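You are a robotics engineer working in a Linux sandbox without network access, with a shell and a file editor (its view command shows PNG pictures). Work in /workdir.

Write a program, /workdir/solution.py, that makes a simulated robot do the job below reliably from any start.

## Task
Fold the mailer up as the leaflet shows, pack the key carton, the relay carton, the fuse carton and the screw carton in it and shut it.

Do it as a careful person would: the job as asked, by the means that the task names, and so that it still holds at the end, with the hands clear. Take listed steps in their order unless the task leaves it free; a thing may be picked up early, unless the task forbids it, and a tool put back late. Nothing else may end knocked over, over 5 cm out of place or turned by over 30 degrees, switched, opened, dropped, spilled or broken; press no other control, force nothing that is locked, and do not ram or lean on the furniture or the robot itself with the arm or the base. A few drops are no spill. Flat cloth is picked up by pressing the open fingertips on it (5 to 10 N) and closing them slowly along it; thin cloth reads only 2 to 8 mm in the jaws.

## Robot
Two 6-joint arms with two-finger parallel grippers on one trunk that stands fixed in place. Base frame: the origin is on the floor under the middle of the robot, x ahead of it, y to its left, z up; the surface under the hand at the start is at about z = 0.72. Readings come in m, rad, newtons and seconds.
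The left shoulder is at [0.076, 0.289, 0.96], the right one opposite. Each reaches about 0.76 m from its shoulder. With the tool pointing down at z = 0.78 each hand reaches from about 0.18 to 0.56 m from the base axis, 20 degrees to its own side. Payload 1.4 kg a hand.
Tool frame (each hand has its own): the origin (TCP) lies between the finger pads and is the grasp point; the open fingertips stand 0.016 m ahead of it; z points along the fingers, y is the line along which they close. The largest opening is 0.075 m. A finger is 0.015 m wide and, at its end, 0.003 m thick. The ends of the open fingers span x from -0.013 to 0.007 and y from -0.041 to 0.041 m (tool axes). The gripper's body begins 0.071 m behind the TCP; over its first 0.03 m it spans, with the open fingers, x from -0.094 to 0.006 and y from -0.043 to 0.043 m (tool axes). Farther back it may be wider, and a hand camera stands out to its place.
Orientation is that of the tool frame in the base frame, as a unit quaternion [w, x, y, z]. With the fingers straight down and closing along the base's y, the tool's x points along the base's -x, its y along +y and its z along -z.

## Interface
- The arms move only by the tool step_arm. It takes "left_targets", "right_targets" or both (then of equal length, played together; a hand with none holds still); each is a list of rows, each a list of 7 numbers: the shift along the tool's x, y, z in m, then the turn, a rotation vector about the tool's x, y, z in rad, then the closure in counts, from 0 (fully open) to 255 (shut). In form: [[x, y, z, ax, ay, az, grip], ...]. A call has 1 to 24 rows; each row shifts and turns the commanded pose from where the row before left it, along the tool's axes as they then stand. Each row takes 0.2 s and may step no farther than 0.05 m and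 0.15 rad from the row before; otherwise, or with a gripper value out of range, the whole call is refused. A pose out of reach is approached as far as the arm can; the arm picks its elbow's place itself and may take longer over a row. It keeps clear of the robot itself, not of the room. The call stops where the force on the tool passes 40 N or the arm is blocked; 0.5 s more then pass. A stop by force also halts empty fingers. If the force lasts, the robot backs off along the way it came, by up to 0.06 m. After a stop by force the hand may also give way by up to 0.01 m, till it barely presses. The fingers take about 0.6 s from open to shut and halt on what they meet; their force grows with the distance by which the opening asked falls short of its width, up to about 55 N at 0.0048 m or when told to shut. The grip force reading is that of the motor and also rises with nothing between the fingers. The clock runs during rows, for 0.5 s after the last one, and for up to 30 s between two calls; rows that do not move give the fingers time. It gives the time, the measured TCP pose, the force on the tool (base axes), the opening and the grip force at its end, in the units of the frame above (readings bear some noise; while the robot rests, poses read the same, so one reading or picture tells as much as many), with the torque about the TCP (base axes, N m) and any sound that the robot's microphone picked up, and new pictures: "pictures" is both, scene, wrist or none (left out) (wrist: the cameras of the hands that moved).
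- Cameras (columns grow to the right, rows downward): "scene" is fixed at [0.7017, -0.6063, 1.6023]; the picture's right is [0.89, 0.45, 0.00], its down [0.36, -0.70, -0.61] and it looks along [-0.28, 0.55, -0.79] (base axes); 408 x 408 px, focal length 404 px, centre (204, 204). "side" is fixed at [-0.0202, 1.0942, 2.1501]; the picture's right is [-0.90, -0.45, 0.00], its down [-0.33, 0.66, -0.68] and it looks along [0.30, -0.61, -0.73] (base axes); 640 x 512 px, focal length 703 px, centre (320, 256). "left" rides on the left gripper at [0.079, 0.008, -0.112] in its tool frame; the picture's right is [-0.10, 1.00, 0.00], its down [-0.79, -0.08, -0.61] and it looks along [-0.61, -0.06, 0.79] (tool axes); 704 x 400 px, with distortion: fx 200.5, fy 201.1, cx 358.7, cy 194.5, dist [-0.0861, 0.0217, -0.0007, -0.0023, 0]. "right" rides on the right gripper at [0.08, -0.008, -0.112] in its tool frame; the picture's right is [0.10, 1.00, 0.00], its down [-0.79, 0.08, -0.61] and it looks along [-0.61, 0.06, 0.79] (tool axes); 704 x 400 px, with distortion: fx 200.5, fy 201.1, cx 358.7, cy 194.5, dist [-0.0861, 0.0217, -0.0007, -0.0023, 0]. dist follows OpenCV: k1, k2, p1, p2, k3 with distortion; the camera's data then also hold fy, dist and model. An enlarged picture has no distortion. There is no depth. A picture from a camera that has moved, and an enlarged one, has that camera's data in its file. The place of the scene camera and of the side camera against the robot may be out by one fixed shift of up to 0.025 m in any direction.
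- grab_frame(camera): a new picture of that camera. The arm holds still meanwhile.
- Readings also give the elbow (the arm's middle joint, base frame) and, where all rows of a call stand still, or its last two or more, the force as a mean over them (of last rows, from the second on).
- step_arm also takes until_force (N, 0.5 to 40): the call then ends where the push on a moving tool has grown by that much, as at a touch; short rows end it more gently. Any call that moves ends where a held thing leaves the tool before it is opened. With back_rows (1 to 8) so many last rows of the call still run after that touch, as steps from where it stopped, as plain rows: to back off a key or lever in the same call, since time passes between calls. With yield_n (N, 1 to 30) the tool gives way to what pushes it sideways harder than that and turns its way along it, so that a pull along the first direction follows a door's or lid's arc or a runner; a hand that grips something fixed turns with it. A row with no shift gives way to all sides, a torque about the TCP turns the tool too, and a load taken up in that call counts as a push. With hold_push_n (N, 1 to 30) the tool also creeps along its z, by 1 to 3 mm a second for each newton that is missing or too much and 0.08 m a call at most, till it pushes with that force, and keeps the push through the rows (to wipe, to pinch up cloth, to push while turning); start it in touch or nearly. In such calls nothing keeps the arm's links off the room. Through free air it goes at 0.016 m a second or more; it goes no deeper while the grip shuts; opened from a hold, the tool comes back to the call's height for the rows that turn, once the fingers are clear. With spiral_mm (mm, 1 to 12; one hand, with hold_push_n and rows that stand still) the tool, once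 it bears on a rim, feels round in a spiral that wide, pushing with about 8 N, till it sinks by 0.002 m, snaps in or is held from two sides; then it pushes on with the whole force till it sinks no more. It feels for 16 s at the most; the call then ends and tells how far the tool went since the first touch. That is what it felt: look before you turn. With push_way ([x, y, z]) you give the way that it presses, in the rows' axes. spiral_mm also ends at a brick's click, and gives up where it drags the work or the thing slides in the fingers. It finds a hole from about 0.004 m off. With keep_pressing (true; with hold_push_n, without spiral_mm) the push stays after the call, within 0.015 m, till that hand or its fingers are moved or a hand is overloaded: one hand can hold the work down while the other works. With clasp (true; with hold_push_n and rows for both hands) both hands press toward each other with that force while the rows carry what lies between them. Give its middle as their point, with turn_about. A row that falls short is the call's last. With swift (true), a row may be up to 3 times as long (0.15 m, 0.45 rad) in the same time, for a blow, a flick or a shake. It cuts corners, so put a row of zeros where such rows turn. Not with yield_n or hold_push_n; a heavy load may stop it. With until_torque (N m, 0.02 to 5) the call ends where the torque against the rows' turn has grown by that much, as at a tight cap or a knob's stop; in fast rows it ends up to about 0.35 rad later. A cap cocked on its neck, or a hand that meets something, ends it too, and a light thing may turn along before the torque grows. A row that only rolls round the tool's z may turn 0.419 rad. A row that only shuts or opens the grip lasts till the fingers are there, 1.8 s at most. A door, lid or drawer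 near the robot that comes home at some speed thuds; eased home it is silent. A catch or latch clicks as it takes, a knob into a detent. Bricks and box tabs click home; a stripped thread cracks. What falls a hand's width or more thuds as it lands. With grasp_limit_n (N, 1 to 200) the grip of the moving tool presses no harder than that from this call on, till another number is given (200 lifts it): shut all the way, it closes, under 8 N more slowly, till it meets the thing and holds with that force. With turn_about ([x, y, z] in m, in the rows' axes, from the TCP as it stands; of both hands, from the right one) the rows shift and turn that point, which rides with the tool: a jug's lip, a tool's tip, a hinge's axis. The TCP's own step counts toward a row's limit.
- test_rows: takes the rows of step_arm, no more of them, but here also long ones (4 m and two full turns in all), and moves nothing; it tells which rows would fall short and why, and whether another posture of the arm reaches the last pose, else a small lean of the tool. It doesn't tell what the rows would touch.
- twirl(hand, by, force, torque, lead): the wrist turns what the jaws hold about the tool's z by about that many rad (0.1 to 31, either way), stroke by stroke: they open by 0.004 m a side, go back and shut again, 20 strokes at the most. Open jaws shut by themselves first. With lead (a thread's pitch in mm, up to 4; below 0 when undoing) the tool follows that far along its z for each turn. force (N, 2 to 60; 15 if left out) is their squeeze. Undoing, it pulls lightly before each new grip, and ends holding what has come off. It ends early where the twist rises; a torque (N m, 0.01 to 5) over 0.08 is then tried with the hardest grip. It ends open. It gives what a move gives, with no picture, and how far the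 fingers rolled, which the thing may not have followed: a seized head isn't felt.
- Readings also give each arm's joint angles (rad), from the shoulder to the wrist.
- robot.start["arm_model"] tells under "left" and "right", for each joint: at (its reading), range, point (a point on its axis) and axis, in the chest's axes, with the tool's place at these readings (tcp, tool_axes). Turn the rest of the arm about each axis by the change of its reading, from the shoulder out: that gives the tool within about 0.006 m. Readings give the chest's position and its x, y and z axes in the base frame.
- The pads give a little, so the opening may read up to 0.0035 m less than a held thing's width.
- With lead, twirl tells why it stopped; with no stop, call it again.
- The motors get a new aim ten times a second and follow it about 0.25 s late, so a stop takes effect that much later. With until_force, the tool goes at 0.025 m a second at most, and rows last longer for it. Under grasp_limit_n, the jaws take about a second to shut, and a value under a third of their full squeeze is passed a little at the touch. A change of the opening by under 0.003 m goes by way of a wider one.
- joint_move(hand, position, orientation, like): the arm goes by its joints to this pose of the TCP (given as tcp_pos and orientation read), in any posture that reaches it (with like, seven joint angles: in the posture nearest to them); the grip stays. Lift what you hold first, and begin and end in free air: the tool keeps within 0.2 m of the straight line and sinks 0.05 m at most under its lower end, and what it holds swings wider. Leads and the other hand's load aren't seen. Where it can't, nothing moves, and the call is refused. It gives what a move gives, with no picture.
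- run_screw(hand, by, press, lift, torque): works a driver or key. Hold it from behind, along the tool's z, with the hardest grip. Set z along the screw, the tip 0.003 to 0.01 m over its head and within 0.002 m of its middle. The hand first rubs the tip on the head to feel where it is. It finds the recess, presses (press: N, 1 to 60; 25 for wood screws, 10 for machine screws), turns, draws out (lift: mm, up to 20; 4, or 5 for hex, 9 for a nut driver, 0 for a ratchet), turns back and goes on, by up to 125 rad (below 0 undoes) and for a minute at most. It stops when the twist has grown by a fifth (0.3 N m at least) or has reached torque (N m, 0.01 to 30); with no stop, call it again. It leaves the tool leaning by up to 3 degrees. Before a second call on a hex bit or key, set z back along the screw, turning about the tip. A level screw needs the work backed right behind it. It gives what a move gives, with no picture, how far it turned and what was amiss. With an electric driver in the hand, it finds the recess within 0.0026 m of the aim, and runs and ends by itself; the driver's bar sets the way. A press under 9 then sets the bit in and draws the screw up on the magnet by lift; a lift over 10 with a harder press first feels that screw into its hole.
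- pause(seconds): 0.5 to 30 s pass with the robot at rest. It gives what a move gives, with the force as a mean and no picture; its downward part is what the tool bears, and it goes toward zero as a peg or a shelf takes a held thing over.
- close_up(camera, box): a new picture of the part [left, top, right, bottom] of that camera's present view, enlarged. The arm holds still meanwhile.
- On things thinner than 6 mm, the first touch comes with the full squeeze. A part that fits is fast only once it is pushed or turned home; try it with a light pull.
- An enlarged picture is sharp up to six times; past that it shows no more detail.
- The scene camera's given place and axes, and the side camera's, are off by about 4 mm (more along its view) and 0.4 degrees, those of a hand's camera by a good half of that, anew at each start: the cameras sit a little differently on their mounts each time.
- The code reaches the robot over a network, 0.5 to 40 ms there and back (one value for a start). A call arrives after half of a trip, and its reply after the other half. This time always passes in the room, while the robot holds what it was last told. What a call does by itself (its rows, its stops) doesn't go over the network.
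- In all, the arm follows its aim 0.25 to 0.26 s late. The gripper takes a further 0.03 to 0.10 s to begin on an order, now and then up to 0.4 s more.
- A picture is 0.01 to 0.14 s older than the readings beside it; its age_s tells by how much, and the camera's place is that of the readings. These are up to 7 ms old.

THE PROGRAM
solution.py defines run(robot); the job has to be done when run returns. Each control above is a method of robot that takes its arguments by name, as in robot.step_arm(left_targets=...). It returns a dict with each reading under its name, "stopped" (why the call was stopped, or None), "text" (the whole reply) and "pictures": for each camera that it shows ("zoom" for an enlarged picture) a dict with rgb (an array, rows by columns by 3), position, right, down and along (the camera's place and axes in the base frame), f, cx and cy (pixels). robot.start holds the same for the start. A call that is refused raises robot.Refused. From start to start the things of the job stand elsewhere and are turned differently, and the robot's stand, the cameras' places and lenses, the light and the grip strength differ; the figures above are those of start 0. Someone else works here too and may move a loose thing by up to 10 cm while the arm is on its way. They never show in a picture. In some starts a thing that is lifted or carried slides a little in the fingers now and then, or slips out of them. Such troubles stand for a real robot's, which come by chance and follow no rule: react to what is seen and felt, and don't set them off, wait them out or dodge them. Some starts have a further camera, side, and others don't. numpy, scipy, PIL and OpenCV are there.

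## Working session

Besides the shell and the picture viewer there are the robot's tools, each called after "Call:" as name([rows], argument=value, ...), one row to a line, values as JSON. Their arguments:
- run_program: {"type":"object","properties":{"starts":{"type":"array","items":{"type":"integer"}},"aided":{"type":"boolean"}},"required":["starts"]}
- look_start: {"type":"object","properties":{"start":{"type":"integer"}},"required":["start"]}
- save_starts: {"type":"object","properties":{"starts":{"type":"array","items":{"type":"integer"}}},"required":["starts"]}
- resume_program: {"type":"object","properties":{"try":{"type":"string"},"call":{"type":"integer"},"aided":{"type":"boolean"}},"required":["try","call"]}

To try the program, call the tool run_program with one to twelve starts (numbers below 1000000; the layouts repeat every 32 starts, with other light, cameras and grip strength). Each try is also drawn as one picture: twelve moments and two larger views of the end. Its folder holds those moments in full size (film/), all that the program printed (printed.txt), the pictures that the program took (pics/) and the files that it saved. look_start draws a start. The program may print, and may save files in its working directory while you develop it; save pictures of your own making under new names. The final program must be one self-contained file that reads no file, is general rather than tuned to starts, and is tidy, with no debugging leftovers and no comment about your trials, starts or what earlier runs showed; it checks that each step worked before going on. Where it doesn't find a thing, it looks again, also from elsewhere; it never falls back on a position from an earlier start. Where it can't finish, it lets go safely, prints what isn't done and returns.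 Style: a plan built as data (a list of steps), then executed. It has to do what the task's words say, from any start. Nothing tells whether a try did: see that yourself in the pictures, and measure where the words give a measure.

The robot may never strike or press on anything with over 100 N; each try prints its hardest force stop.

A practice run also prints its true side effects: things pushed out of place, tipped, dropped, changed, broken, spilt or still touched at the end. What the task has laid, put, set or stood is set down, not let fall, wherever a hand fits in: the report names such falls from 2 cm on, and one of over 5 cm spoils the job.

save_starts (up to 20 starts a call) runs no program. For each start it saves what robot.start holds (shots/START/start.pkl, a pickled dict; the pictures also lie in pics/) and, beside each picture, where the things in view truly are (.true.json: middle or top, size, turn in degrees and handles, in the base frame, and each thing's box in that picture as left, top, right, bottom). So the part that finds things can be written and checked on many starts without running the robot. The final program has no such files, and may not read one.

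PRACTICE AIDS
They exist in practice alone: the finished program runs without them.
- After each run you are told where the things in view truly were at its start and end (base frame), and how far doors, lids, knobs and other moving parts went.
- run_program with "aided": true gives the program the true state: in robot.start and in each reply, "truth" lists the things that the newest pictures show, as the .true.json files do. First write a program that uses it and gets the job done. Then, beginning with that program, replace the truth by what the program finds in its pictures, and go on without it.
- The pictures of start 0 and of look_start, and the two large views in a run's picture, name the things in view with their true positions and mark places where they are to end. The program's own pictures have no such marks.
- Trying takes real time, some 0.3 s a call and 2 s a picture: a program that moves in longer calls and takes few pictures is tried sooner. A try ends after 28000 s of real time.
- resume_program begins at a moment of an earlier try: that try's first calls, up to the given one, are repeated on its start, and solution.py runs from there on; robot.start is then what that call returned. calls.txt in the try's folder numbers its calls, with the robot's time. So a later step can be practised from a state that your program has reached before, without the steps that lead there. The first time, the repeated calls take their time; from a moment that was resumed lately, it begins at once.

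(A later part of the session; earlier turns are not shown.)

Call:
run_program(starts=[307,323,325,333,335,339,340,342,343,346,348,351])

```text
start 307: the program ran to its end; ended at 873 s after 490 calls; force stops 0; side effects: none; picture: runs/107_start307/film.png
truly, at the start (base frame, m): mailer middle [0.339, -0.033, 0.721], turned -102.0 degrees; key carton middle [0.485, 0.213, 0.728], turned -36.0 degrees; mailer inside top [0.343, -0.034, 0.723], turned -102.0 degrees; relay carton middle [0.337, 0.259, 0.73], turned 22.0 degrees; fuse carton middle [0.282, -0.428, 0.728], turned -152.0 degrees; screw carton middle [0.415, -0.309, 0.728], turned 166.0 degrees; mailer front wall middle [0.248, -0.014, 0.721], turned to 0.0 degrees (shut 90.0, open 0.0); mailer left front ear middle [0.277, 0.111, 0.721], turned to -0.0 degrees (shut 90.0, open 0.0); mailer right inner wall middle [0.295, -0.233, 0.721], turned to 0.0 degrees (shut 90.0, open 0.0); mailer right wall top middle [0.302, -0.199, 0.721], turned to 0.0 degrees (shut 90.0, open 0.0); mailer right outer wall middle [0.31, -0.165, 0.721], turned to 0.0 degrees (shut 90.0, open 0.0); mailer left outer wall middle [0.368, 0.098, 0.721], turned to 0.0 degrees (shut 90.0, open 0.0); mailer right back ear middle [0.401, -0.178, 0.721], turned to 0.0 degrees (shut 90.0, open 0.0); mailer left wall top middle [0.376, 0.132, 0.721], turned to 0.0 degrees (shut 90.0, open 0.0); mailer right front ear middle [0.222, -0.138, 0.721], turned to -0.0 degrees (shut 90.0, open 0.0); mailer left inner wall middle [0.383, 0.166, 0.721], turned to 0.0 degrees (shut 90.0, open 0.0)
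truly, at the end (base frame, m): mailer middle [0.386, 0.018, 0.721], turned -87.0 degrees; key carton middle [0.426, 0.024, 0.731], turned -89.0 degrees; mailer inside top [0.39, 0.018, 0.723], turned -87.0 degrees; relay carton middle [0.371, 0.06, 0.733], turned -87.0 degrees; fuse carton middle [0.375, 0.003, 0.731], turned 2.0 degrees; screw carton middle [0.376, -0.038, 0.731], turned -176.0 degrees; mailer right wall top middle [0.391, -0.082, 0.784], turned to 92.9 degrees (shut 90.0, open 0.0); mailer left wall top middle [0.38, 0.118, 0.784], turned to 92.0 degrees (shut 90.0, open 0.0); mailer right outer wall middle [0.392, -0.086, 0.753], turned to 89.6 degrees (shut 90.0, open 0.0); mailer left front ear middle [0.346, 0.116, 0.752], turned to 89.5 degrees (shut 90.0, open 0.0); mailer left outer wall middle [0.38, 0.121, 0.753], turned to 89.6 degrees (shut 90.0, open 0.0); mailer right inner wall middle [0.391, -0.078, 0.753], turned to 86.4 degrees (shut 90.0, open 0.0); mailer left inner wall middle [0.381, 0.114, 0.753], turned to 87.3 degrees (shut 90.0, open 0.0); mailer left lid wing middle [0.381, 0.104, 0.759], turned to 103.3 degrees (shut 90.0, open 0.0); mailer right back ear middle [0.425, -0.08, 0.751], turned to 89.6 degrees (shut 90.0, open 0.0); mailer left back ear middle [0.414, 0.12, 0.751], turned to 89.6 degrees (shut 90.0, open 0.0)
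truly, parts that move: mailer front wall turns from 90 (shut) to 0 (open) degrees: 0 at the start, 0 to 160.6 on the way, 89.1 at the end; mailer left front ear turns from 90 (shut) to 0 (open) degrees: -0 at the start, -75.5 to 172 on the way, 89.5 at the end; mailer right inner wall turns from 90 (shut) to 0 (open) degrees: 0 at the start, -0.3 to 109.9 on the way, 86.4 at the end; mailer right wall top turns from 90 (shut) to 0 (open) degrees: 0 at the start, -0.7 to 99.5 on the way, 92.9 at the end; mailer right outer wall turns from 90 (shut) to 0 (open) degrees: 0 at the start, -1 to 90.4 on the way, 89.6 at the end; mailer left outer wall turns from 90 (shut) to 0 (open) degrees: 0 at the start, -1.7 to 90.4 on the way, 89.6 at the end; mailer right back ear turns from 90 (shut) to 0 (open) degrees: 0 at the start, -67.9 to 172 on the way, 89.6 at the end; mailer left wall top turns from 90 (shut) to 0 (open) degrees: 0 at the start, -0.9 to 99.1 on the way, 92 at the end
The mailer is folded, packed and shut.

start 323: the program ran to its end; ended at 924 s after 526 calls; force stops 0; side effects: none; picture: runs/107_start323/film.png
truly, at the start (base frame, m): mailer middle [0.421, -0.014, 0.721], turned -101.0 degrees; key carton middle [0.454, 0.414, 0.728], turned 159.0 degrees; mailer inside top [0.424, -0.014, 0.723], turned -101.0 degrees; relay carton middle [0.42, 0.281, 0.73], turned -128.0 degrees; fuse carton middle [0.438, -0.319, 0.728], turned 115.0 degrees; screw carton middle [0.549, -0.362, 0.728], turned -89.0 degrees; mailer left front ear middle [0.355, 0.129, 0.721], turned to -0.0 degrees (shut 90.0, open 0.0); mailer left outer wall middle [0.446, 0.119, 0.721], turned to 0.0 degrees (shut 90.0, open 0.0); mailer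 left wall top middle [0.453, 0.153, 0.721], turned to 0.0 degrees (shut 90.0, open 0.0); mailer left inner wall middle [0.459, 0.187, 0.721], turned to 0.0 degrees (shut 90.0, open 0.0); mailer front wall middle [0.329, 0.004, 0.721], turned to 0.0 degrees (shut 90.0, open 0.0); mailer right front ear middle [0.306, -0.121, 0.721], turned to -0.0 degrees (shut 90.0, open 0.0); mailer left back ear middle [0.535, 0.094, 0.721], turned to 0.0 degrees (shut 90.0, open 0.0); mailer right outer wall middle [0.395, -0.146, 0.721], turned to 0.0 degrees (shut 90.0, open 0.0); mailer right wall top middle [0.388, -0.18, 0.721], turned to 0.0 degrees (shut 90.0, open 0.0); mailer right inner wall middle [0.382, -0.214, 0.721], turned to 0.0 degrees (shut 90.0, open 0.0)
truly, at the end (base frame, m): mailer middle [0.381, -0.02, 0.721], turned -95.0 degrees; key carton middle [0.421, -0.02, 0.731], turned 89.0 degrees; mailer inside top [0.385, -0.02, 0.723], turned -95.0 degrees; relay carton middle [0.374, 0.026, 0.733], turned 85.0 degrees; fuse carton middle [0.367, -0.025, 0.731], turned 175.0 degrees; mailer left wall top middle [0.389, 0.08, 0.784], turned to 92.6 degrees (shut 90.0, open 0.0); mailer right wall top middle [0.373, -0.119, 0.784], turned to 92.0 degrees (shut 90.0, open 0.0); mailer left front ear middle [0.354, 0.083, 0.752], turned to 89.6 degrees (shut 90.0, open 0.0); mailer left outer wall middle [0.389, 0.084, 0.753], turned to 89.6 degrees (shut 90.0, open 0.0); mailer right outer wall middle [0.372, -0.123, 0.753], turned to 89.6 degrees (shut 90.0, open 0.0); mailer right front ear middle [0.338, -0.117, 0.752], turned to 89.5 degrees (shut 90.0, open 0.0); mailer left inner wall middle [0.389, 0.077, 0.753], turned to 86.7 degrees (shut 90.0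, open 0.0); mailer right inner wall middle [0.373, -0.116, 0.753], turned to 87.3 degrees (shut 90.0, open 0.0); mailer right lid wing middle [0.374, -0.109, 0.759], turned to 94.9 degrees (shut 90.0, open 0.0); mailer left lid wing middle [0.388, 0.067, 0.759], turned to 103.3 degrees (shut 90.0, open 0.0); mailer right back ear middle [0.406, -0.122, 0.751], turned to 89.6 degrees (shut 90.0, open 0.0)
truly, parts that move: mailer left front ear turns from 90 (shut) to 0 (open) degrees: -0 at the start, -76.3 to 172 on the way, 89.6 at the end; mailer left outer wall turns from 90 (shut) to 0 (open) degrees: 0 at the start, -1.4 to 90.4 on the way, 89.6 at the end; mailer left wall top turns from 90 (shut) to 0 (open) degrees: 0 at the start, -0.9 to 98.8 on the way, 92.6 at the end; mailer left inner wall turns from 90 (shut) to 0 (open) degrees: 0 at the start, 0 to 106.2 on the way, 86.7 at the end; mailer front wall turns from 90 (shut) to 0 (open) degrees: 0 at the start, -0.1 to 160.9 on the way, 88.8 at the end; mailer right front ear turns from 90 (shut) to 0 (open) degrees: -0 at the start, -76.3 to 172 on the way, 89.5 at the end; mailer left back ear turns from 90 (shut) to 0 (open) degrees: 0 at the start, -36.5 to 172 on the way, 89.6 at the end; mailer right outer wall turns from 90 (shut) to 0 (open) degrees: 0 at the start, -1.3 to 90.4 on the way, 89.6 at the end
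Could not clear the way of the relay carton: stopped in row 3 (left hand): the held thing left the tool; the commanded pose is now the measured one
Could not pack the screw carton: stopped in row 9 (right hand): the held thing left the tool; the commanded pose is now the measured one
The mailer is folded, packed and shut.

start 325: the program ran to its end; ended at 1001 s after 558 calls; force stops 0; side effects: none; picture: runs/107_start325/film.png
truly, at the start (base frame, m): mailer middle [0.45, -0.071, 0.721], turned 13.0 degrees; key carton middle [0.309, 0.294, 0.728], turned 22.0 degrees; mailer inside top [0.449, -0.067, 0.723], turned 13.0 degrees; relay carton middle [0.504, 0.346, 0.73], turned 106.0 degrees; fuse carton middle [0.38, -0.411, 0.728], turned 61.0 degrees; screw carton middle [0.438, -0.315, 0.728], turned -149.0 degrees; mailer left lid wing middle [0.295, 0.083, 0.721], turned to 0.0 degrees (shut 90.0, open 0.0); mailer left front ear middle [0.347, -0.189, 0.721], turned to -0.0 degrees (shut 90.0, open 0.0); mailer left wall top middle [0.285, -0.11, 0.721], turned to 0.0 degrees (shut 90.0, open 0.0); mailer left inner wall middle [0.251, -0.118, 0.721], turned to 0.0 degrees (shut 90.0, open 0.0); mailer left outer wall middle [0.319, -0.102, 0.721], turned to 0.0 degrees (shut 90.0, open 0.0); mailer left back ear middle [0.305, -0.011, 0.721], turned to 0.0 degrees (shut 90.0, open 0.0); mailer lid middle [0.408, 0.109, 0.721], turned to -0.0 degrees (shut 90.0, open 0.0); mailer tuck flap middle [0.388, 0.194, 0.721], turned to -0.0 degrees (shut 90.0, open 0.0); mailer front wall middle [0.471, -0.161, 0.721], turned to 0.0 degrees (shut 90.0, open 0.0); mailer back wall middle [0.429, 0.02, 0.721], turned to -0.0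 degrees (shut 90.0, open 0.0)
truly, at the end (base frame, m): mailer middle [0.335, 0.003, 0.721], turned -119.0 degrees; key carton middle [0.379, -0.006, 0.731], turned -116.0 degrees; mailer inside top [0.339, 0.001, 0.723], turned -119.0 degrees; relay carton middle [0.347, 0.056, 0.733], turned 62.0 degrees; fuse carton middle [0.322, 0.001, 0.731], turned -27.0 degrees; screw carton middle [0.3, -0.037, 0.731], turned -29.0 degrees; mailer right lid wing middle [0.294, -0.077, 0.814], turned to 94.6 degrees (shut 90.0, open 0.0); mailer left front ear middle [0.353, 0.107, 0.752], turned to 89.5 degrees (shut 90.0, open 0.0); mailer right back ear middle [0.316, -0.101, 0.751], turned to 89.6 degrees (shut 90.0, open 0.0); mailer right wall top middle [0.287, -0.085, 0.784], turned to 92.8 degrees (shut 90.0, open 0.0); mailer left lid wing middle [0.378, 0.078, 0.814], turned to 103.0 degrees (shut 90.0, open 0.0); mailer left wall top middle [0.383, 0.091, 0.785], turned to 88.8 degrees (shut 90.0, open 0.0); mailer right outer wall middle [0.286, -0.088, 0.753], turned to 89.6 degrees (shut 90.0, open 0.0); mailer left outer wall middle [0.384, 0.094, 0.753], turned to 89.6 degrees (shut 90.0, open 0.0); mailer right inner wall middle [0.289, -0.082, 0.753], turned to 86.5 degrees (shut 90.0, open 0.0); mailer left inner wall middle [0.381, 0.088, 0.754], turned to 90.6 degrees (shut 90.0, open 0.0)
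truly, parts that move: mailer left lid wing turns from 90 (shut) to 0 (open) degrees: 0 at the start, 0 to 172 on the way, 103 at the end; mailer left front ear turns from 90 (shut) to 0 (open) degrees: -0 at the start, -77.4 to 171.9 on the way, 89.5 at the end; mailer left wall top turns from 90 (shut) to 0 (open) degrees: 0 at the start, -0.9 to 98.2 on the way, 88.8 at the end; mailer left inner wall turns from 90 (shut) to 0 (open) degrees: 0 at the start, 0 to 109.9 on the way, 90.6 at the end; mailer left outer wall turns from 90 (shut) to 0 (open) degrees: 0 at the start, -1.6 to 90.4 on the way, 89.6 at the end; mailer left back ear turns from 90 (shut) to 0 (open) degrees: 0 at the start, -58.2 to 170.8 on the way, 89.6 at the end; mailer lid turns from 90 (shut) to 0 (open) degrees: -0 at the start, -12.5 to 41.1 on the way, 41.1 at the end; mailer tuck flap turns from 90 (shut) to 0 (open) degrees: -0 at the start, -0.4 to 92 on the way, 53.6 at the end
Could not fold the left wing and the tuck flap: the tuck flap does not bend
Could not fold the left wing and the tuck flap: the tuck flap does not bend
Could not fold the left wing and the tuck flap: the front wall was missed
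Could not fold the left wing and the tuck flap: the lid panel stands at 41 degrees
Could not fold the left wing and the tuck flap: the lid panel stands at 42 degrees
Not done: fold the left wing and the tuck flap; swing the lid down; press the lid shut

start 333: the program ran to its end; ended at 814 s after 452 calls; force stops 0; side effects: none; picture: runs/107_start333/film.png
truly, at the start (base frame, m): mailer middle [0.43, -0.064, 0.721], turned -120.0 degrees; key carton middle [0.421, 0.237, 0.728], turned 179.0 degrees; mailer inside top [0.434, -0.066, 0.723], turned -120.0 degrees; relay carton middle [0.447, 0.384, 0.73], turned 56.0 degrees; fuse carton middle [0.406, -0.322, 0.728], turned -26.0 degrees; screw carton middle [0.342, -0.473, 0.728], turned 38.0 degrees; mailer left front ear middle [0.416, 0.092, 0.721], turned to -0.0 degrees (shut 90.0, open 0.0); mailer front wall middle [0.35, -0.017, 0.721], turned to 0.0 degrees (shut 90.0, open 0.0); mailer left outer wall middle [0.499, 0.053, 0.721], turned to 0.0 degrees (shut 90.0, open 0.0); mailer right wall top middle [0.345, -0.211, 0.721], turned to 0.0 degrees (shut 90.0, open 0.0); mailer right inner wall middle [0.327, -0.24, 0.721], turned to 0.0 degrees (shut 90.0, open 0.0); mailer right outer wall middle [0.362, -0.181, 0.721], turned to 0.0 degrees (shut 90.0, open 0.0); mailer left wall top middle [0.516, 0.083, 0.721], turned to 0.0 degrees (shut 90.0, open 0.0); mailer right front ear middle [0.287, -0.128, 0.721], turned to -0.0 degrees (shut 90.0, open 0.0); mailer left inner wall middle [0.533, 0.112, 0.721], turned to 0.0 degrees (shut 90.0, open 0.0); mailer right back ear middle [0.445, -0.22, 0.721], turned to 0.0 degrees (shut 90.0, open 0.0)
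truly, at the end (base frame, m): mailer middle [0.383, -0.013, 0.721], turned -92.0 degrees; key carton middle [0.424, -0.015, 0.731], turned 89.0 degrees; mailer inside top [0.387, -0.013, 0.723], turned -92.0 degrees; relay carton middle [0.374, 0.031, 0.733], turned -93.0 degrees; fuse carton middle [0.373, -0.018, 0.731], turned -2.0 degrees; screw carton middle [0.374, -0.066, 0.731], turned 178.0 degrees; mailer left wall top middle [0.386, 0.087, 0.784], turned to 92.6 degrees (shut 90.0, open 0.0); mailer right wall top middle [0.379, -0.113, 0.784], turned to 91.8 degrees (shut 90.0, open 0.0); mailer left front ear middle [0.352, 0.088, 0.752], turned to 89.5 degrees (shut 90.0, open 0.0); mailer left outer wall middle [0.386, 0.09, 0.753], turned to 89.6 degrees (shut 90.0, open 0.0); mailer right outer wall middle [0.379, -0.117, 0.753], turned to 89.6 degrees (shut 90.0, open 0.0); mailer right front ear middle [0.345, -0.112, 0.752], turned to 89.5 degrees (shut 90.0, open 0.0); mailer left inner wall middle [0.386, 0.083, 0.753], turned to 86.8 degrees (shut 90.0, open 0.0); mailer right inner wall middle [0.379, -0.109, 0.753], turned to 87.6 degrees (shut 90.0, open 0.0); mailer left lid wing middle [0.386, 0.073, 0.759], turned to 103.3 degrees (shut 90.0, open 0.0); mailer right lid wing middle [0.38, -0.103, 0.759], turned to 94.5 degrees (shut 90.0, open 0.0)
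truly, parts that move: mailer left front ear turns from 90 (shut) to 0 (open) degrees: -0 at the start, -76.4 to 172 on the way, 89.5 at the end; mailer front wall turns from 90 (shut) to 0 (open) degrees: 0 at the start, 0 to 160.9 on the way, 88.6 at the end; mailer left outer wall turns from 90 (shut) to 0 (open) degrees: 0 at the start, -1.6 to 90.4 on the way, 89.6 at the end; mailer right wall top turns from 90 (shut) to 0 (open) degrees: 0 at the start, -0.7 to 99.4 on the way, 91.8 at the end; mailer right inner wall turns from 90 (shut) to 0 (open) degrees: 0 at the start, 0 to 110 on the way, 87.6 at the end; mailer right outer wall turns from 90 (shut) to 0 (open) degrees: 0 at the start, -1 to 90.4 on the way, 89.6 at the end; mailer left wall top turns from 90 (shut) to 0 (open) degrees: 0 at the start, -0.8 to 98.4 on the way, 92.6 at the end; mailer right front ear turns from 90 (shut) to 0 (open) degrees: -0 at the start, -76.4 to 172 on the way, 89.5 at the end
The mailer is folded, packed and shut.

start 335: the program ran to its end; ended at 881 s after 489 calls; force stops 0; side effects: none; picture: runs/107_start335/film.png
truly, at the start (base frame, m): mailer middle [0.357, -0.035, 0.721], turned -78.0 degrees; key carton middle [0.498, 0.245, 0.728], turned -33.0 degrees; mailer inside top [0.361, -0.034, 0.723], turned -78.0 degrees; relay carton middle [0.553, 0.352, 0.73], turned 73.0 degrees; fuse carton middle [0.618, -0.274, 0.728], turned -126.0 degrees; screw carton middle [0.532, -0.245, 0.728], turned -4.0 degrees; mailer left wall top middle [0.323, 0.132, 0.721], turned to 0.0 degrees (shut 90.0, open 0.0); mailer left inner wall middle [0.316, 0.165, 0.721], turned to 0.0 degrees (shut 90.0, open 0.0); mailer left outer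 wall middle [0.33, 0.097, 0.721], turned to 0.0 degrees (shut 90.0, open 0.0); mailer left back ear middle [0.421, 0.108, 0.721], turned to 0.0 degrees (shut 90.0, open 0.0); mailer left front ear middle [0.242, 0.072, 0.721], turned to -0.0 degrees (shut 90.0, open 0.0); mailer left lid wing middle [0.515, 0.116, 0.721], turned to 0.0 degrees (shut 90.0, open 0.0); mailer back wall middle [0.448, -0.016, 0.721], turned to -0.0 degrees (shut 90.0, open 0.0); mailer front wall middle [0.266, -0.053, 0.721], turned to 0.0 degrees (shut 90.0, open 0.0); scrap tray middle [0.38, -0.565, 0.735], turned -90.0 degrees; mailer lid middle [0.538, 0.002, 0.721], turned to -0.0 degrees (shut 90.0, open 0.0)
truly, at the end (base frame, m): mailer middle [0.377, 0.003, 0.721], turned -90.0 degrees; key carton middle [0.418, 0.006, 0.731], turned -87.0 degrees; mailer inside top [0.381, 0.003, 0.723], turned -90.0 degrees; relay carton middle [0.368, 0.046, 0.733], turned 90.0 degrees; fuse carton middle [0.367, -0.008, 0.731], turned 0.0 degrees; screw carton middle [0.368, -0.051, 0.731], turned -180.0 degrees; mailer right wall top middle [0.377, -0.097, 0.784], turned to 92.3 degrees (shut 90.0, open 0.0); mailer left wall top middle [0.377, 0.103, 0.784], turned to 91.8 degrees (shut 90.0, open 0.0); mailer right outer wall middle [0.377, -0.101, 0.753], turned to 89.6 degrees (shut 90.0, open 0.0); mailer right front ear middle [0.343, -0.097, 0.752], turned to 89.5 degrees (shut 90.0, open 0.0); mailer left front ear middle [0.343, 0.103, 0.752], turned to 89.5 degrees (shut 90.0, open 0.0); mailer left outer wall middle [0.377, 0.106, 0.753], turned to 89.6 degrees (shut 90.0, open 0.0); mailer right inner wall middle [0.377, -0.094, 0.753], turned to 87.0 degrees (shut 90.0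, open 0.0); mailer right lid wing middle [0.377, -0.087, 0.759], turned to 94.4 degrees (shut 90.0, open 0.0); mailer left inner wall middle [0.377, 0.099, 0.753], turned to 87.5 degrees (shut 90.0, open 0.0); mailer left lid wing middle [0.377, 0.09, 0.759], turned to 103.1 degrees (shut 90.0, open 0.0)
truly, parts that move: mailer left wall top turns from 90 (shut) to 0 (open) degrees: 0 at the start, -0.9 to 98.5 on the way, 91.8 at the end; mailer left inner wall turns from 90 (shut) to 0 (open) degrees: 0 at the start, 0 to 110.5 on the way, 87.5 at the end; mailer left outer wall turns from 90 (shut) to 0 (open) degrees: 0 at the start, -0.9 to 90.5 on the way, 89.6 at the end; mailer left back ear turns from 90 (shut) to 0 (open) degrees: 0 at the start, -43.3 to 169.4 on the way, 89.6 at the end; mailer left front ear turns from 90 (shut) to 0 (open) degrees: -0 at the start, -73.5 to 172 on the way, 89.5 at the end; mailer left lid wing turns from 90 (shut) to 0 (open) degrees: 0 at the start, 0 to 172 on the way, 103.1 at the end; mailer back wall turns from 90 (shut) to 0 (open) degrees: -0 at the start, -0.1 to 160.8 on the way, 91.1 at the end; mailer front wall turns from 90 (shut) to 0 (open) degrees: 0 at the start, 0 to 160.2 on the way, 89.1 at the end
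Could not clear the way of the screw carton: the screw carton was missed
The mailer is folded, packed and shut.

start 339: the program ran to its end; ended at 871 s after 491 calls; force stops 0; side effects: none; picture: runs/107_start339/film.png
truly, at the start (base frame, m): mailer middle [0.339, -0.033, 0.721], turned -102.0 degrees; key carton middle [0.485, 0.213, 0.728], turned -36.0 degrees; mailer inside top [0.343, -0.034, 0.723], turned -102.0 degrees; relay carton middle [0.337, 0.259, 0.73], turned 22.0 degrees; fuse carton middle [0.282, -0.428, 0.728], turned -152.0 degrees; screw carton middle [0.415, -0.309, 0.728], turned 166.0 degrees; mailer right inner wall middle [0.295, -0.233, 0.721], turned to 0.0 degrees (shut 90.0, open 0.0); mailer right wall top middle [0.302, -0.199, 0.721], turned to 0.0 degrees (shut 90.0, open 0.0); mailer left outer wall middle [0.368, 0.098, 0.721], turned to 0.0 degrees (shut 90.0, open 0.0); mailer left front ear middle [0.277, 0.111, 0.721], turned to -0.0 degrees (shut 90.0, open 0.0); mailer right outer wall middle [0.31, -0.165, 0.721], turned to 0.0 degrees (shut 90.0, open 0.0); mailer left wall top middle [0.376, 0.132, 0.721], turned to 0.0 degrees (shut 90.0, open 0.0); mailer right back ear middle [0.401, -0.178, 0.721], turned to 0.0 degrees (shut 90.0, open 0.0); mailer front wall middle [0.248, -0.014, 0.721], turned to 0.0 degrees (shut 90.0, open 0.0); mailer left inner wall middle [0.383, 0.166, 0.721], turned to 0.0 degrees (shut 90.0, open 0.0); mailer left back ear middle [0.456, 0.071, 0.721], turned to 0.0 degrees (shut 90.0, open 0.0)
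truly, at the end (base frame, m): mailer middle [0.378, 0.016, 0.721], turned -88.0 degrees; key carton middle [0.415, 0.019, 0.731], turned -87.0 degrees; mailer inside top [0.382, 0.016, 0.723], turned -88.0 degrees; relay carton middle [0.365, 0.058, 0.733], turned -89.0 degrees; fuse carton middle [0.367, 0.005, 0.731], turned 1.0 degrees; screw carton middle [0.371, -0.038, 0.731], turned -177.0 degrees; mailer right wall top middle [0.382, -0.084, 0.784], turned to 92.3 degrees (shut 90.0, open 0.0); mailer left wall top middle [0.375, 0.116, 0.784], turned to 91.7 degrees (shut 90.0, open 0.0); mailer left front ear middle [0.34, 0.115, 0.752], turned to 89.5 degrees (shut 90.0, open 0.0); mailer right outer wall middle [0.382, -0.087, 0.753], turned to 89.6 degrees (shut 90.0, open 0.0); mailer left outer wall middle [0.374, 0.12, 0.753], turned to 89.6 degrees (shut 90.0, open 0.0); mailer right front ear middle [0.347, -0.085, 0.752], turned to 89.5 degrees (shut 90.0, open 0.0); mailer right inner wall middle [0.382, -0.08, 0.753], turned to 87.0 degrees (shut 90.0, open 0.0); mailer left inner wall middle [0.375, 0.113, 0.753], turned to 87.6 degrees (shut 90.0, open 0.0); mailer left lid wing middle [0.375, 0.103, 0.759], turned to 103.3 degrees (shut 90.0, open 0.0); mailer right back ear middle [0.415, -0.083, 0.751], turned to 89.6 degrees (shut 90.0, open 0.0)
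truly, parts that move: mailer right inner wall turns from 90 (shut) to 0 (open) degrees: 0 at the start, 0 to 111.2 on the way, 87 at the end; mailer right wall top turns from 90 (shut) to 0 (open) degrees: 0 at the start, -0.7 to 99.3 on the way, 92.3 at the end; mailer left outer wall turns from 90 (shut) to 0 (open) degrees: 0 at the start, -2.8 to 90.4 on the way, 89.6 at the end; mailer left front ear turns from 90 (shut) to 0 (open) degrees: -0 at the start, -65.8 to 172 on the way, 89.5 at the end; mailer right outer wall turns from 90 (shut) to 0 (open) degrees: 0 at the start, -1 to 90.5 on the way, 89.6 at the end; mailer left wall top turns from 90 (shut) to 0 (open) degrees: 0 at the start, -0.9 to 98.9 on the way, 91.7 at the end; mailer right back ear turns from 90 (shut) to 0 (open) degrees: 0 at the start, -62.3 to 172 on the way, 89.6 at the end; mailer front wall turns from 90 (shut) to 0 (open) degrees: 0 at the start, 0 to 158.4 on the way, 89.1 at the end
The mailer is folded, packed and shut.

start 340: the program ran to its end; ended at 880 s after 480 calls; force stops 0; side effects: none; picture: runs/107_start340/film.png
truly, at the start (base frame, m): mailer middle [0.415, -0.109, 0.721], turned -95.0 degrees; key carton middle [0.508, 0.243, 0.728], turned -76.0 degrees; mailer inside top [0.418, -0.109, 0.723], turned -95.0 degrees; relay carton middle [0.382, 0.231, 0.73], turned -84.0 degrees; fuse carton middle [0.47, -0.378, 0.728], turned -160.0 degrees; screw carton middle [0.551, -0.341, 0.728], turned 103.0 degrees; mailer left front ear middle [0.333, 0.025, 0.721], turned to -0.0 degrees (shut 90.0, open 0.0); mailer left inner wall middle [0.431, 0.094, 0.721], turned to 0.0 degrees (shut 90.0, open 0.0); mailer left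 wall top middle [0.428, 0.06, 0.721], turned to 0.0 degrees (shut 90.0, open 0.0); mailer left outer wall middle [0.425, 0.025, 0.721], turned to 0.0 degrees (shut 90.0, open 0.0); mailer front wall middle [0.322, -0.102, 0.721], turned to 0.0 degrees (shut 90.0, open 0.0); mailer left back ear middle [0.516, 0.01, 0.721], turned to 0.0 degrees (shut 90.0, open 0.0); scrap tray middle [0.43, -0.565, 0.735], turned -90.0 degrees; mailer back wall middle [0.507, -0.117, 0.721], turned to -0.0 degrees (shut 90.0, open 0.0); mailer right inner wall middle [0.398, -0.313, 0.721], turned to 0.0 degrees (shut 90.0, open 0.0); mailer left lid wing middle [0.609, -0.009, 0.721], turned to 0.0 degrees (shut 90.0, open 0.0)
truly, at the end (base frame, m): mailer middle [0.396, -0.015, 0.721], turned -92.0 degrees; key carton middle [0.434, -0.014, 0.731], turned -92.0 degrees; mailer inside top [0.4, -0.015, 0.723], turned -92.0 degrees; relay carton middle [0.388, 0.03, 0.733], turned -94.0 degrees; screw carton middle [0.382, -0.065, 0.731], turned -3.0 degrees; mailer right wall top middle [0.393, -0.115, 0.784], turned to 92.6 degrees (shut 90.0, open 0.0); mailer left wall top middle [0.4, 0.085, 0.784], turned to 92.0 degrees (shut 90.0, open 0.0); mailer left front ear middle [0.366, 0.086, 0.752], turned to 89.5 degrees (shut 90.0, open 0.0); mailer right front ear middle [0.358, -0.114, 0.752], turned to 89.5 degrees (shut 90.0, open 0.0); mailer right outer wall middle [0.393, -0.119, 0.753], turned to 89.6 degrees (shut 90.0, open 0.0); mailer left outer wall middle [0.4, 0.088, 0.753], turned to 89.6 degrees (shut 90.0, open 0.0); mailer right inner wall middle [0.393, -0.111, 0.753], turned to 86.7 degrees (shut 90.0, open 0.0); mailer right lid wing middle [0.393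, -0.105, 0.759], turned to 95.2 degrees (shut 90.0, open 0.0); mailer left inner wall middle [0.4, 0.081, 0.753], turned to 87.3 degrees (shut 90.0, open 0.0); mailer left lid wing middle [0.4, 0.071, 0.759], turned to 103.3 degrees (shut 90.0, open 0.0); mailer left back ear middle [0.433, 0.084, 0.751], turned to 89.6 degrees (shut 90.0, open 0.0)
truly, parts that move: mailer left front ear turns from 90 (shut) to 0 (open) degrees: -0 at the start, -74.1 to 172 on the way, 89.5 at the end; mailer left inner wall turns from 90 (shut) to 0 (open) degrees: 0 at the start, 0 to 110.3 on the way, 87.3 at the end; mailer left wall top turns from 90 (shut) to 0 (open) degrees: 0 at the start, -0.8 to 98.5 on the way, 92 at the end; mailer left outer wall turns from 90 (shut) to 0 (open) degrees: 0 at the start, -2.9 to 91.1 on the way, 89.6 at the end; mailer front wall turns from 90 (shut) to 0 (open) degrees: 0 at the start, 0 to 160.3 on the way, 89.1 at the end; mailer left back ear turns from 90 (shut) to 0 (open) degrees: 0 at the start, -37.2 to 172 on the way, 89.6 at the end; mailer back wall turns from 90 (shut) to 0 (open) degrees: -0 at the start, -0.1 to 160.8 on the way, 89.5 at the end; mailer right inner wall turns from 90 (shut) to 0 (open) degrees: 0 at the start, 0 to 110.6 on the way, 86.7 at the end
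The mailer is folded, packed and shut.

start 342: the program ran to its end; ended at 904 s after 510 calls; force stops 0; side effects: none; picture: runs/107_start342/film.png
truly, at the start (base frame, m): mailer middle [0.328, -0.035, 0.721], turned -109.0 degrees; key carton middle [0.324, 0.315, 0.728], turned -84.0 degrees; mailer inside top [0.332, -0.036, 0.723], turned -109.0 degrees; relay carton middle [0.47, 0.214, 0.73], turned -179.0 degrees; fuse carton middle [0.32, -0.379, 0.728], turned 5.0 degrees; screw carton middle [0.441, -0.327, 0.728], turned 173.0 degrees; mailer left front ear middle [0.283, 0.116, 0.721], turned to -0.0 degrees (shut 90.0, open 0.0); mailer left outer wall middle [0.372, 0.093, 0.721], turned to 0.0 degrees (shut 90.0, open 0.0); mailer left wall top middle [0.383, 0.126, 0.721], turned to 0.0 degrees (shut 90.0, open 0.0); mailer left inner wall middle [0.394, 0.159, 0.721], turned to 0.0 degrees (shut 90.0, open 0.0); mailer front wall middle [0.241, -0.005, 0.721], turned to 0.0 degrees (shut 90.0, open 0.0); mailer left back ear middle [0.456, 0.056, 0.721], turned to 0.0 degrees (shut 90.0, open 0.0); mailer right outer wall middle [0.285, -0.162, 0.721], turned to 0.0 degrees (shut 90.0, open 0.0); mailer right wall top middle [0.274, -0.195, 0.721], turned to 0.0 degrees (shut 90.0, open 0.0); mailer right inner wall middle [0.263, -0.228, 0.721], turned to 0.0 degrees (shut 90.0, open 0.0); mailer back wall middle [0.417, -0.065, 0.721], turned to -0.0 degrees (shut 90.0, open 0.0)
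truly, at the end (base frame, m): mailer middle [0.396, 0.001, 0.721], turned -88.0 degrees; key carton middle [0.433, 0.004, 0.731], turned 94.0 degrees; mailer inside top [0.4, 0.002, 0.723], turned -88.0 degrees; relay carton middle [0.379, 0.042, 0.733], turned 93.0 degrees; fuse carton middle [0.383, -0.012, 0.731], turned 2.0 degrees; screw carton middle [0.386, -0.055, 0.731], turned -178.0 degrees; mailer right wall top middle [0.401, -0.099, 0.784], turned to 92.4 degrees (shut 90.0, open 0.0); mailer left wall top middle [0.392, 0.102, 0.784], turned to 91.3 degrees (shut 90.0, open 0.0); mailer right front ear middle [0.366, -0.1, 0.752], turned to 89.5 degrees (shut 90.0, open 0.0); mailer right outer wall middle [0.401, -0.102, 0.753], turned to 89.6 degrees (shut 90.0, open 0.0); mailer left outer wall middle [0.392, 0.105, 0.753], turned to 89.6 degrees (shut 90.0, open 0.0); mailer left front ear middle [0.357, 0.1, 0.752], turned to 89.5 degrees (shut 90.0, open 0.0); mailer right inner wall middle [0.4, -0.095, 0.753], turned to 86.9 degrees (shut 90.0, open 0.0); mailer right lid wing middle [0.4, -0.089, 0.759], turned to 94.6 degrees (shut 90.0, open 0.0); mailer left inner wall middle [0.392, 0.098, 0.753], turned to 88.0 degrees (shut 90.0, open 0.0); mailer left lid wing middle [0.393, 0.088, 0.759], turned to 103.2 degrees (shut 90.0, open 0.0)
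truly, parts that move: mailer left front ear turns from 90 (shut) to 0 (open) degrees: -0 at the start, -65.8 to 171.8 on the way, 89.5 at the end; mailer left outer wall turns from 90 (shut) to 0 (open) degrees: 0 at the start, -1 to 90.4 on the way, 89.6 at the end; mailer left wall top turns from 90 (shut) to 0 (open) degrees: 0 at the start, -0.8 to 98.8 on the way, 91.3 at the end; mailer left inner wall turns from 90 (shut) to 0 (open) degrees: 0 at the start, 0 to 110.4 on the way, 88 at the end; mailer front wall turns from 90 (shut) to 0 (open) degrees: 0 at the start, 0 to 158.4 on the way, 89.1 at the end; mailer left back ear turns from 90 (shut) to 0 (open) degrees: 0 at the start, -39.1 to 169 on the way, 89.6 at the end; mailer right outer wall turns from 90 (shut) to 0 (open) degrees: 0 at the start, -0.8 to 90.4 on the way, 89.6 at the end; mailer right wall top turns from 90 (shut) to 0 (open) degrees: 0 at the start, -0.7 to 98.9 on the way, 92.4 at the end
The mailer is folded, packed and shut.

start 343: the program ran to its end; ended at 825 s after 451 calls; force stops 0; side effects: none; picture: runs/107_start343/film.png
truly, at the start (base frame, m): mailer middle [0.384, -0.185, 0.721], turned -110.0 degrees; key carton middle [0.434, 0.208, 0.728], turned 2.0 degrees; mailer inside top [0.388, -0.186, 0.723], turned -110.0 degrees; relay carton middle [0.483, 0.127, 0.73], turned -94.0 degrees; fuse carton middle [0.299, -0.467, 0.728], turned -60.0 degrees; screw carton middle [0.48, -0.444, 0.728], turned 113.0 degrees; mailer left front ear middle [0.342, -0.034, 0.721], turned to -0.0 degrees (shut 90.0, open 0.0); mailer right front ear middle [0.255, -0.273, 0.721], turned to -0.0 degrees (shut 90.0, open 0.0); mailer right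 outer wall middle [0.338, -0.312, 0.721], turned to 0.0 degrees (shut 90.0, open 0.0); mailer right wall top middle [0.326, -0.345, 0.721], turned to 0.0 degrees (shut 90.0, open 0.0); mailer front wall middle [0.297, -0.153, 0.721], turned to 0.0 degrees (shut 90.0, open 0.0); mailer left outer wall middle [0.43, -0.058, 0.721], turned to 0.0 degrees (shut 90.0, open 0.0); mailer left wall top middle [0.442, -0.025, 0.721], turned to 0.0 degrees (shut 90.0, open 0.0); mailer right inner wall middle [0.315, -0.377, 0.721], turned to 0.0 degrees (shut 90.0, open 0.0); mailer left inner wall middle [0.454, 0.007, 0.721], turned to 0.0 degrees (shut 90.0, open 0.0); mailer right back ear middle [0.427, -0.336, 0.721], turned to 0.0 degrees (shut 90.0, open 0.0)
truly, at the end (base frame, m): mailer middle [0.382, -0.013, 0.721], turned -92.0 degrees; key carton middle [0.425, -0.013, 0.731], turned -93.0 degrees; mailer inside top [0.386, -0.013, 0.723], turned -92.0 degrees; relay carton middle [0.372, 0.03, 0.733], turned 87.0 degrees; fuse carton middle [0.374, -0.015, 0.731], turned -3.0 degrees; screw carton middle [0.37, -0.064, 0.731], turned 178.0 degrees; mailer right wall top middle [0.378, -0.113, 0.784], turned to 91.6 degrees (shut 90.0, open 0.0); mailer left wall top middle [0.386, 0.087, 0.784], turned to 90.5 degrees (shut 90.0, open 0.0); mailer left front ear middle [0.351, 0.089, 0.752], turned to 89.5 degrees (shut 90.0, open 0.0); mailer left outer wall middle [0.386, 0.091, 0.753], turned to 89.6 degrees (shut 90.0, open 0.0); mailer right outer wall middle [0.378, -0.116, 0.753], turned to 89.6 degrees (shut 90.0, open 0.0); mailer right front ear middle [0.344, -0.111, 0.752], turned to 89.5 degrees (shut 90.0, open 0.0); mailer left inner wall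 middle [0.386, 0.084, 0.753], turned to 88.8 degrees (shut 90.0, open 0.0); mailer right inner wall middle [0.378, -0.109, 0.753], turned to 87.7 degrees (shut 90.0, open 0.0); mailer right lid wing middle [0.379, -0.103, 0.759], turned to 94.4 degrees (shut 90.0, open 0.0); mailer left lid wing middle [0.386, 0.074, 0.759], turned to 103.1 degrees (shut 90.0, open 0.0)
truly, parts that move: mailer left front ear turns from 90 (shut) to 0 (open) degrees: -0 at the start, -76.1 to 170.4 on the way, 89.5 at the end; mailer right front ear turns from 90 (shut) to 0 (open) degrees: -0 at the start, -76.1 to 172 on the way, 89.5 at the end; mailer right outer wall turns from 90 (shut) to 0 (open) degrees: 0 at the start, -1.2 to 90.9 on the way, 89.6 at the end; mailer right wall top turns from 90 (shut) to 0 (open) degrees: 0 at the start, -0.8 to 98.5 on the way, 91.6 at the end; mailer front wall turns from 90 (shut) to 0 (open) degrees: 0 at the start, 0 to 160.7 on the way, 88.9 at the end; mailer left outer wall turns from 90 (shut) to 0 (open) degrees: 0 at the start, -1.5 to 90.4 on the way, 89.6 at the end; mailer left wall top turns from 90 (shut) to 0 (open) degrees: 0 at the start, -0.8 to 98.9 on the way, 90.5 at the end; mailer right inner wall turns from 90 (shut) to 0 (open) degrees: 0 at the start, 0 to 110 on the way, 87.7 at the end
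The mailer is folded, packed and shut.

start 346: the program ran to its end; ended at 816 s after 447 calls; force stops 0; side effects: none; picture: runs/107_start346/film.png
truly, at the start (base frame, m): mailer middle [0.355, 0.025, 0.721], turned -106.0 degrees; key carton middle [0.499, 0.452, 0.728], turned 132.0 degrees; mailer inside top [0.359, 0.024, 0.723], turned -106.0 degrees; relay carton middle [0.342, 0.319, 0.73], turned -81.0 degrees; fuse carton middle [0.426, -0.242, 0.728], turned -170.0 degrees; screw carton middle [0.311, -0.264, 0.728], turned -131.0 degrees; mailer right outer wall middle [0.318, -0.105, 0.721], turned to 0.0 degrees (shut 90.0, open 0.0); mailer right wall top middle [0.308, -0.138, 0.721], turned to 0.0 degrees (shut 90.0, open 0.0); mailer right front ear middle [0.232, -0.072, 0.721], turned to -0.0 degrees (shut 90.0, open 0.0); mailer right inner wall middle [0.298, -0.171, 0.721], turned to 0.0 degrees (shut 90.0, open 0.0); mailer right back ear middle [0.408, -0.123, 0.721], turned to 0.0 degrees (shut 90.0, open 0.0); mailer left front ear middle [0.302, 0.173, 0.721], turned to -0.0 degrees (shut 90.0, open 0.0); mailer front wall middle [0.266, 0.051, 0.721], turned to 0.0 degrees (shut 90.0, open 0.0); mailer back wall middle [0.445, -0.001, 0.721], turned to -0.0 degrees (shut 90.0, open 0.0); mailer left outer wall middle [0.393, 0.155, 0.721], turned to 0.0 degrees (shut 90.0, open 0.0); mailer left wall top middle [0.402, 0.188, 0.721], turned to 0.0 degrees (shut 90.0, open 0.0)
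truly, at the end (base frame, m): mailer middle [0.373, -0.015, 0.721], turned -92.0 degrees; key carton middle [0.411, -0.015, 0.731], turned 90.0 degrees; mailer inside top [0.377, -0.015, 0.723], turned -92.0 degrees; relay carton middle [0.365, 0.029, 0.733], turned -92.0 degrees; fuse carton middle [0.363, -0.024, 0.731], turned -1.0 degrees; screw carton middle [0.362, -0.068, 0.731], turned 177.0 degrees; mailer left wall top middle [0.376, 0.085, 0.784], turned to 90.4 degrees (shut 90.0, open 0.0); mailer right wall top middle [0.37, -0.115, 0.784], turned to 92.0 degrees (shut 90.0, open 0.0); mailer left front ear middle [0.342, 0.086, 0.752], turned to 89.5 degrees (shut 90.0, open 0.0); mailer left outer wall middle [0.376, 0.088, 0.753], turned to 89.6 degrees (shut 90.0, open 0.0); mailer right outer wall middle [0.37, -0.119, 0.753], turned to 89.6 degrees (shut 90.0, open 0.0); mailer right front ear middle [0.335, -0.114, 0.752], turned to 89.5 degrees (shut 90.0, open 0.0); mailer left inner wall middle [0.376, 0.081, 0.753], turned to 88.9 degrees (shut 90.0, open 0.0); mailer right inner wall middle [0.37, -0.112, 0.753], turned to 87.4 degrees (shut 90.0, open 0.0); mailer left lid wing middle [0.376, 0.071, 0.759], turned to 103.3 degrees (shut 90.0, open 0.0); mailer right lid wing middle [0.37, -0.105, 0.759], turned to 94.8 degrees (shut 90.0, open 0.0)
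truly, parts that move: mailer right outer wall turns from 90 (shut) to 0 (open) degrees: 0 at the start, -0.8 to 90.4 on the way, 89.6 at the end; mailer right wall top turns from 90 (shut) to 0 (open) degrees: 0 at the start, -0.8 to 99.5 on the way, 92 at the end; mailer right front ear turns from 90 (shut) to 0 (open) degrees: -0 at the start, -75.4 to 172 on the way, 89.5 at the end; mailer right inner wall turns from 90 (shut) to 0 (open) degrees: 0 at the start, -0.1 to 110.4 on the way, 87.4 at the end; mailer right back ear turns from 90 (shut) to 0 (open) degrees: 0 at the start, -74.3 to 172 on the way, 89.6 at the end; mailer left front ear turns from 90 (shut) to 0 (open) degrees: -0 at the start, -75.4 to 171.9 on the way, 89.5 at the end; mailer front wall turns from 90 (shut) to 0 (open) degrees: 0 at the start, 0 to 160.6 on the way, 89.1 at the end; mailer back wall turns from 90 (shut) to 0 (open) degrees: -0 at the start, -0.1 to 161.3 on the way, 89.7 at the end
The mailer is folded, packed and shut.

start 348: the program ran to its end; ended at 869 s after 478 calls; force stops 0; side effects: none; picture: runs/107_start348/film.png
truly, at the start (base frame, m): mailer middle [0.373, -0.12, 0.721], turned -91.0 degrees; key carton middle [0.305, 0.154, 0.728], turned -101.0 degrees; mailer inside top [0.377, -0.12, 0.723], turned -91.0 degrees; relay carton middle [0.5, 0.094, 0.73], turned -6.0 degrees; fuse carton middle [0.466, -0.332, 0.728], turned -17.0 degrees; screw carton middle [0.334, -0.416, 0.728], turned -169.0 degrees; mailer left front ear middle [0.283, 0.009, 0.721], turned to -0.0 degrees (shut 90.0, open 0.0); mailer left outer wall middle [0.375, 0.015, 0.721], turned to 0.0 degrees (shut 90.0, open 0.0); mailer left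 wall top middle [0.376, 0.05, 0.721], turned to 0.0 degrees (shut 90.0, open 0.0); mailer front wall middle [0.28, -0.119, 0.721], turned to 0.0 degrees (shut 90.0, open 0.0); mailer left inner wall middle [0.376, 0.084, 0.721], turned to 0.0 degrees (shut 90.0, open 0.0); mailer right front ear middle [0.28, -0.246, 0.721], turned to -0.0 degrees (shut 90.0, open 0.0); mailer right outer wall middle [0.371, -0.255, 0.721], turned to 0.0 degrees (shut 90.0, open 0.0); mailer right wall top middle [0.371, -0.29, 0.721], turned to 0.0 degrees (shut 90.0, open 0.0); mailer right inner wall middle [0.37, -0.324, 0.721], turned to 0.0 degrees (shut 90.0, open 0.0); mailer left back ear middle [0.467, 0.006, 0.721], turned to 0.0 degrees (shut 90.0, open 0.0)
truly, at the end (base frame, m): mailer middle [0.378, -0.007, 0.721], turned -89.0 degrees; key carton middle [0.414, -0.004, 0.731], turned -89.0 degrees; mailer inside top [0.382, -0.007, 0.723], turned -89.0 degrees; relay carton middle [0.366, 0.036, 0.733], turned -89.0 degrees; fuse carton middle [0.369, -0.013, 0.731], turned 0.0 degrees; screw carton middle [0.368, -0.06, 0.731], turned -178.0 degrees; mailer right wall top middle [0.379, -0.107, 0.784], turned to 92.0 degrees (shut 90.0, open 0.0); mailer left wall top middle [0.376, 0.093, 0.784], turned to 91.8 degrees (shut 90.0, open 0.0); mailer right front ear middle [0.345, -0.107, 0.752], turned to 89.5 degrees (shut 90.0, open 0.0); mailer right outer wall middle [0.38, -0.11, 0.753], turned to 89.6 degrees (shut 90.0, open 0.0); mailer left front ear middle [0.342, 0.093, 0.752], turned to 89.5 degrees (shut 90.0, open 0.0); mailer left outer wall middle [0.376, 0.097, 0.753], turned to 89.6 degrees (shut 90.0, open 0.0); mailer right inner wall middle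 [0.379, -0.103, 0.753], turned to 87.3 degrees (shut 90.0, open 0.0); mailer right lid wing middle [0.38, -0.097, 0.759], turned to 94.7 degrees (shut 90.0, open 0.0); mailer left inner wall middle [0.376, 0.09, 0.753], turned to 87.5 degrees (shut 90.0, open 0.0); mailer left lid wing middle [0.377, 0.08, 0.759], turned to 103.3 degrees (shut 90.0, open 0.0)
truly, parts that move: mailer left front ear turns from 90 (shut) to 0 (open) degrees: -0 at the start, -75.1 to 171.8 on the way, 89.5 at the end; mailer left outer wall turns from 90 (shut) to 0 (open) degrees: 0 at the start, -1.1 to 90.4 on the way, 89.6 at the end; mailer left wall top turns from 90 (shut) to 0 (open) degrees: 0 at the start, -0.8 to 98.2 on the way, 91.8 at the end; mailer front wall turns from 90 (shut) to 0 (open) degrees: 0 at the start, 0 to 160.6 on the way, 89 at the end; mailer left inner wall turns from 90 (shut) to 0 (open) degrees: 0 at the start, 0 to 110.7 on the way, 87.5 at the end; mailer right front ear turns from 90 (shut) to 0 (open) degrees: -0 at the start, -75.1 to 172 on the way, 89.5 at the end; mailer right outer wall turns from 90 (shut) to 0 (open) degrees: 0 at the start, -1.2 to 90.4 on the way, 89.6 at the end; mailer right wall top turns from 90 (shut) to 0 (open) degrees: 0 at the start, -0.8 to 99.5 on the way, 92 at the end
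Could not clear the way of the key carton: the key carton was missed
The mailer is folded, packed and shut.

start 351: the program ran to its end; ended at 866 s after 472 calls; force stops 0; side effects: none; picture: runs/107_start351/film.png
truly, at the start (base frame, m): mailer middle [0.407, 0.0, 0.721], turned -122.0 degrees; key carton middle [0.276, 0.223, 0.728], turned -45.0 degrees; mailer inside top [0.41, -0.002, 0.723], turned -122.0 degrees; relay carton middle [0.402, 0.26, 0.73], turned -152.0 degrees; fuse carton middle [0.23, -0.289, 0.728], turned -128.0 degrees; screw carton middle [0.379, -0.49, 0.728], turned -132.0 degrees; mailer front wall middle [0.328, 0.049, 0.721], turned to 0.0 degrees (shut 90.0, open 0.0); mailer right wall top middle [0.318, -0.144, 0.721], turned to 0.0 degrees (shut 90.0, open 0.0); mailer right back ear middle [0.418, -0.156, 0.721], turned to 0.0 degrees (shut 90.0, open 0.0); mailer right inner wall middle [0.3, -0.173, 0.721], turned to 0.0 degrees (shut 90.0, open 0.0); mailer right outer wall middle [0.336, -0.115, 0.721], turned to 0.0 degrees (shut 90.0, open 0.0); mailer left front ear middle [0.396, 0.157, 0.721], turned to -0.0 degrees (shut 90.0, open 0.0); mailer right front ear middle [0.262, -0.06, 0.721], turned to -0.0 degrees (shut 90.0, open 0.0); mailer left outer wall middle [0.478, 0.115, 0.721], turned to 0.0 degrees (shut 90.0, open 0.0); mailer right lid wing middle [0.504, -0.195, 0.721], turned to 0.0 degrees (shut 90.0, open 0.0); mailer left wall top middle [0.496, 0.145, 0.721], turned to 0.0 degrees (shut 90.0, open 0.0)
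truly, at the end (base frame, m): mailer middle [0.384, -0.001, 0.721], turned -91.0 degrees; key carton middle [0.422, 0.001, 0.731], turned -90.0 degrees; mailer inside top [0.388, -0.001, 0.723], turned -91.0 degrees; relay carton middle [0.375, 0.044, 0.733], turned 88.0 degrees; mailer right wall top middle [0.382, -0.101, 0.784], turned to 92.3 degrees (shut 90.0, open 0.0); mailer left wall top middle [0.386, 0.099, 0.784], turned to 91.7 degrees (shut 90.0, open 0.0); mailer left front ear middle [0.351, 0.1, 0.753], turned to 89.7 degrees (shut 90.0, open 0.0); mailer right outer wall middle [0.382, -0.104, 0.753], turned to 89.6 degrees (shut 90.0, open 0.0); mailer right front ear middle [0.347, -0.1, 0.753], turned to 89.5 degrees (shut 90.0, open 0.0); mailer left outer wall middle [0.386, 0.103, 0.753], turned to 89.6 degrees (shut 90.0, open 0.0); mailer right inner wall middle [0.382, -0.097, 0.753], turned to 87.1 degrees (shut 90.0, open 0.0); mailer right lid wing middle [0.382, -0.091, 0.759], turned to 94.7 degrees (shut 90.0, open 0.0); mailer left inner wall middle [0.386, 0.095, 0.753], turned to 87.7 degrees (shut 90.0, open 0.0); mailer left lid wing middle [0.386, 0.086, 0.759], turned to 103.2 degrees (shut 90.0, open 0.0); mailer right back ear middle [0.415, -0.102, 0.751], turned to 89.6 degrees (shut 90.0, open 0.0); mailer left back ear middle [0.419, 0.098, 0.751], turned to 89.6 degrees (shut 90.0, open 0.0)
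truly, parts that move: mailer front wall turns from 90 (shut) to 0 (open) degrees: 0 at the start, 0 to 159.8 on the way, 87.5 at the end; mailer right wall top turns from 90 (shut) to 0 (open) degrees: 0 at the start, -0.7 to 98.7 on the way, 92.3 at the end; mailer right back ear turns from 90 (shut) to 0 (open) degrees: 0 at the start, -70.1 to 172 on the way, 89.6 at the end; mailer right inner wall turns from 90 (shut) to 0 (open) degrees: 0 at the start, -0.1 to 111.5 on the way, 87.1 at the end; mailer right outer wall turns from 90 (shut) to 0 (open) degrees: 0 at the start, -0.8 to 90.6 on the way, 89.6 at the end; mailer left front ear turns from 90 (shut) to 0 (open) degrees: -0 at the start, -71.4 to 172 on the way, 89.7 at the end; mailer right front ear turns from 90 (shut) to 0 (open) degrees: -0 at the start, -71.4 to 172 on the way, 89.5 at the end; mailer left outer wall turns from 90 (shut) to 0 (open) degrees: 0 at the start, -1.4 to 90.7 on the way, 89.6 at the end
The mailer is folded, packed and shut.
```

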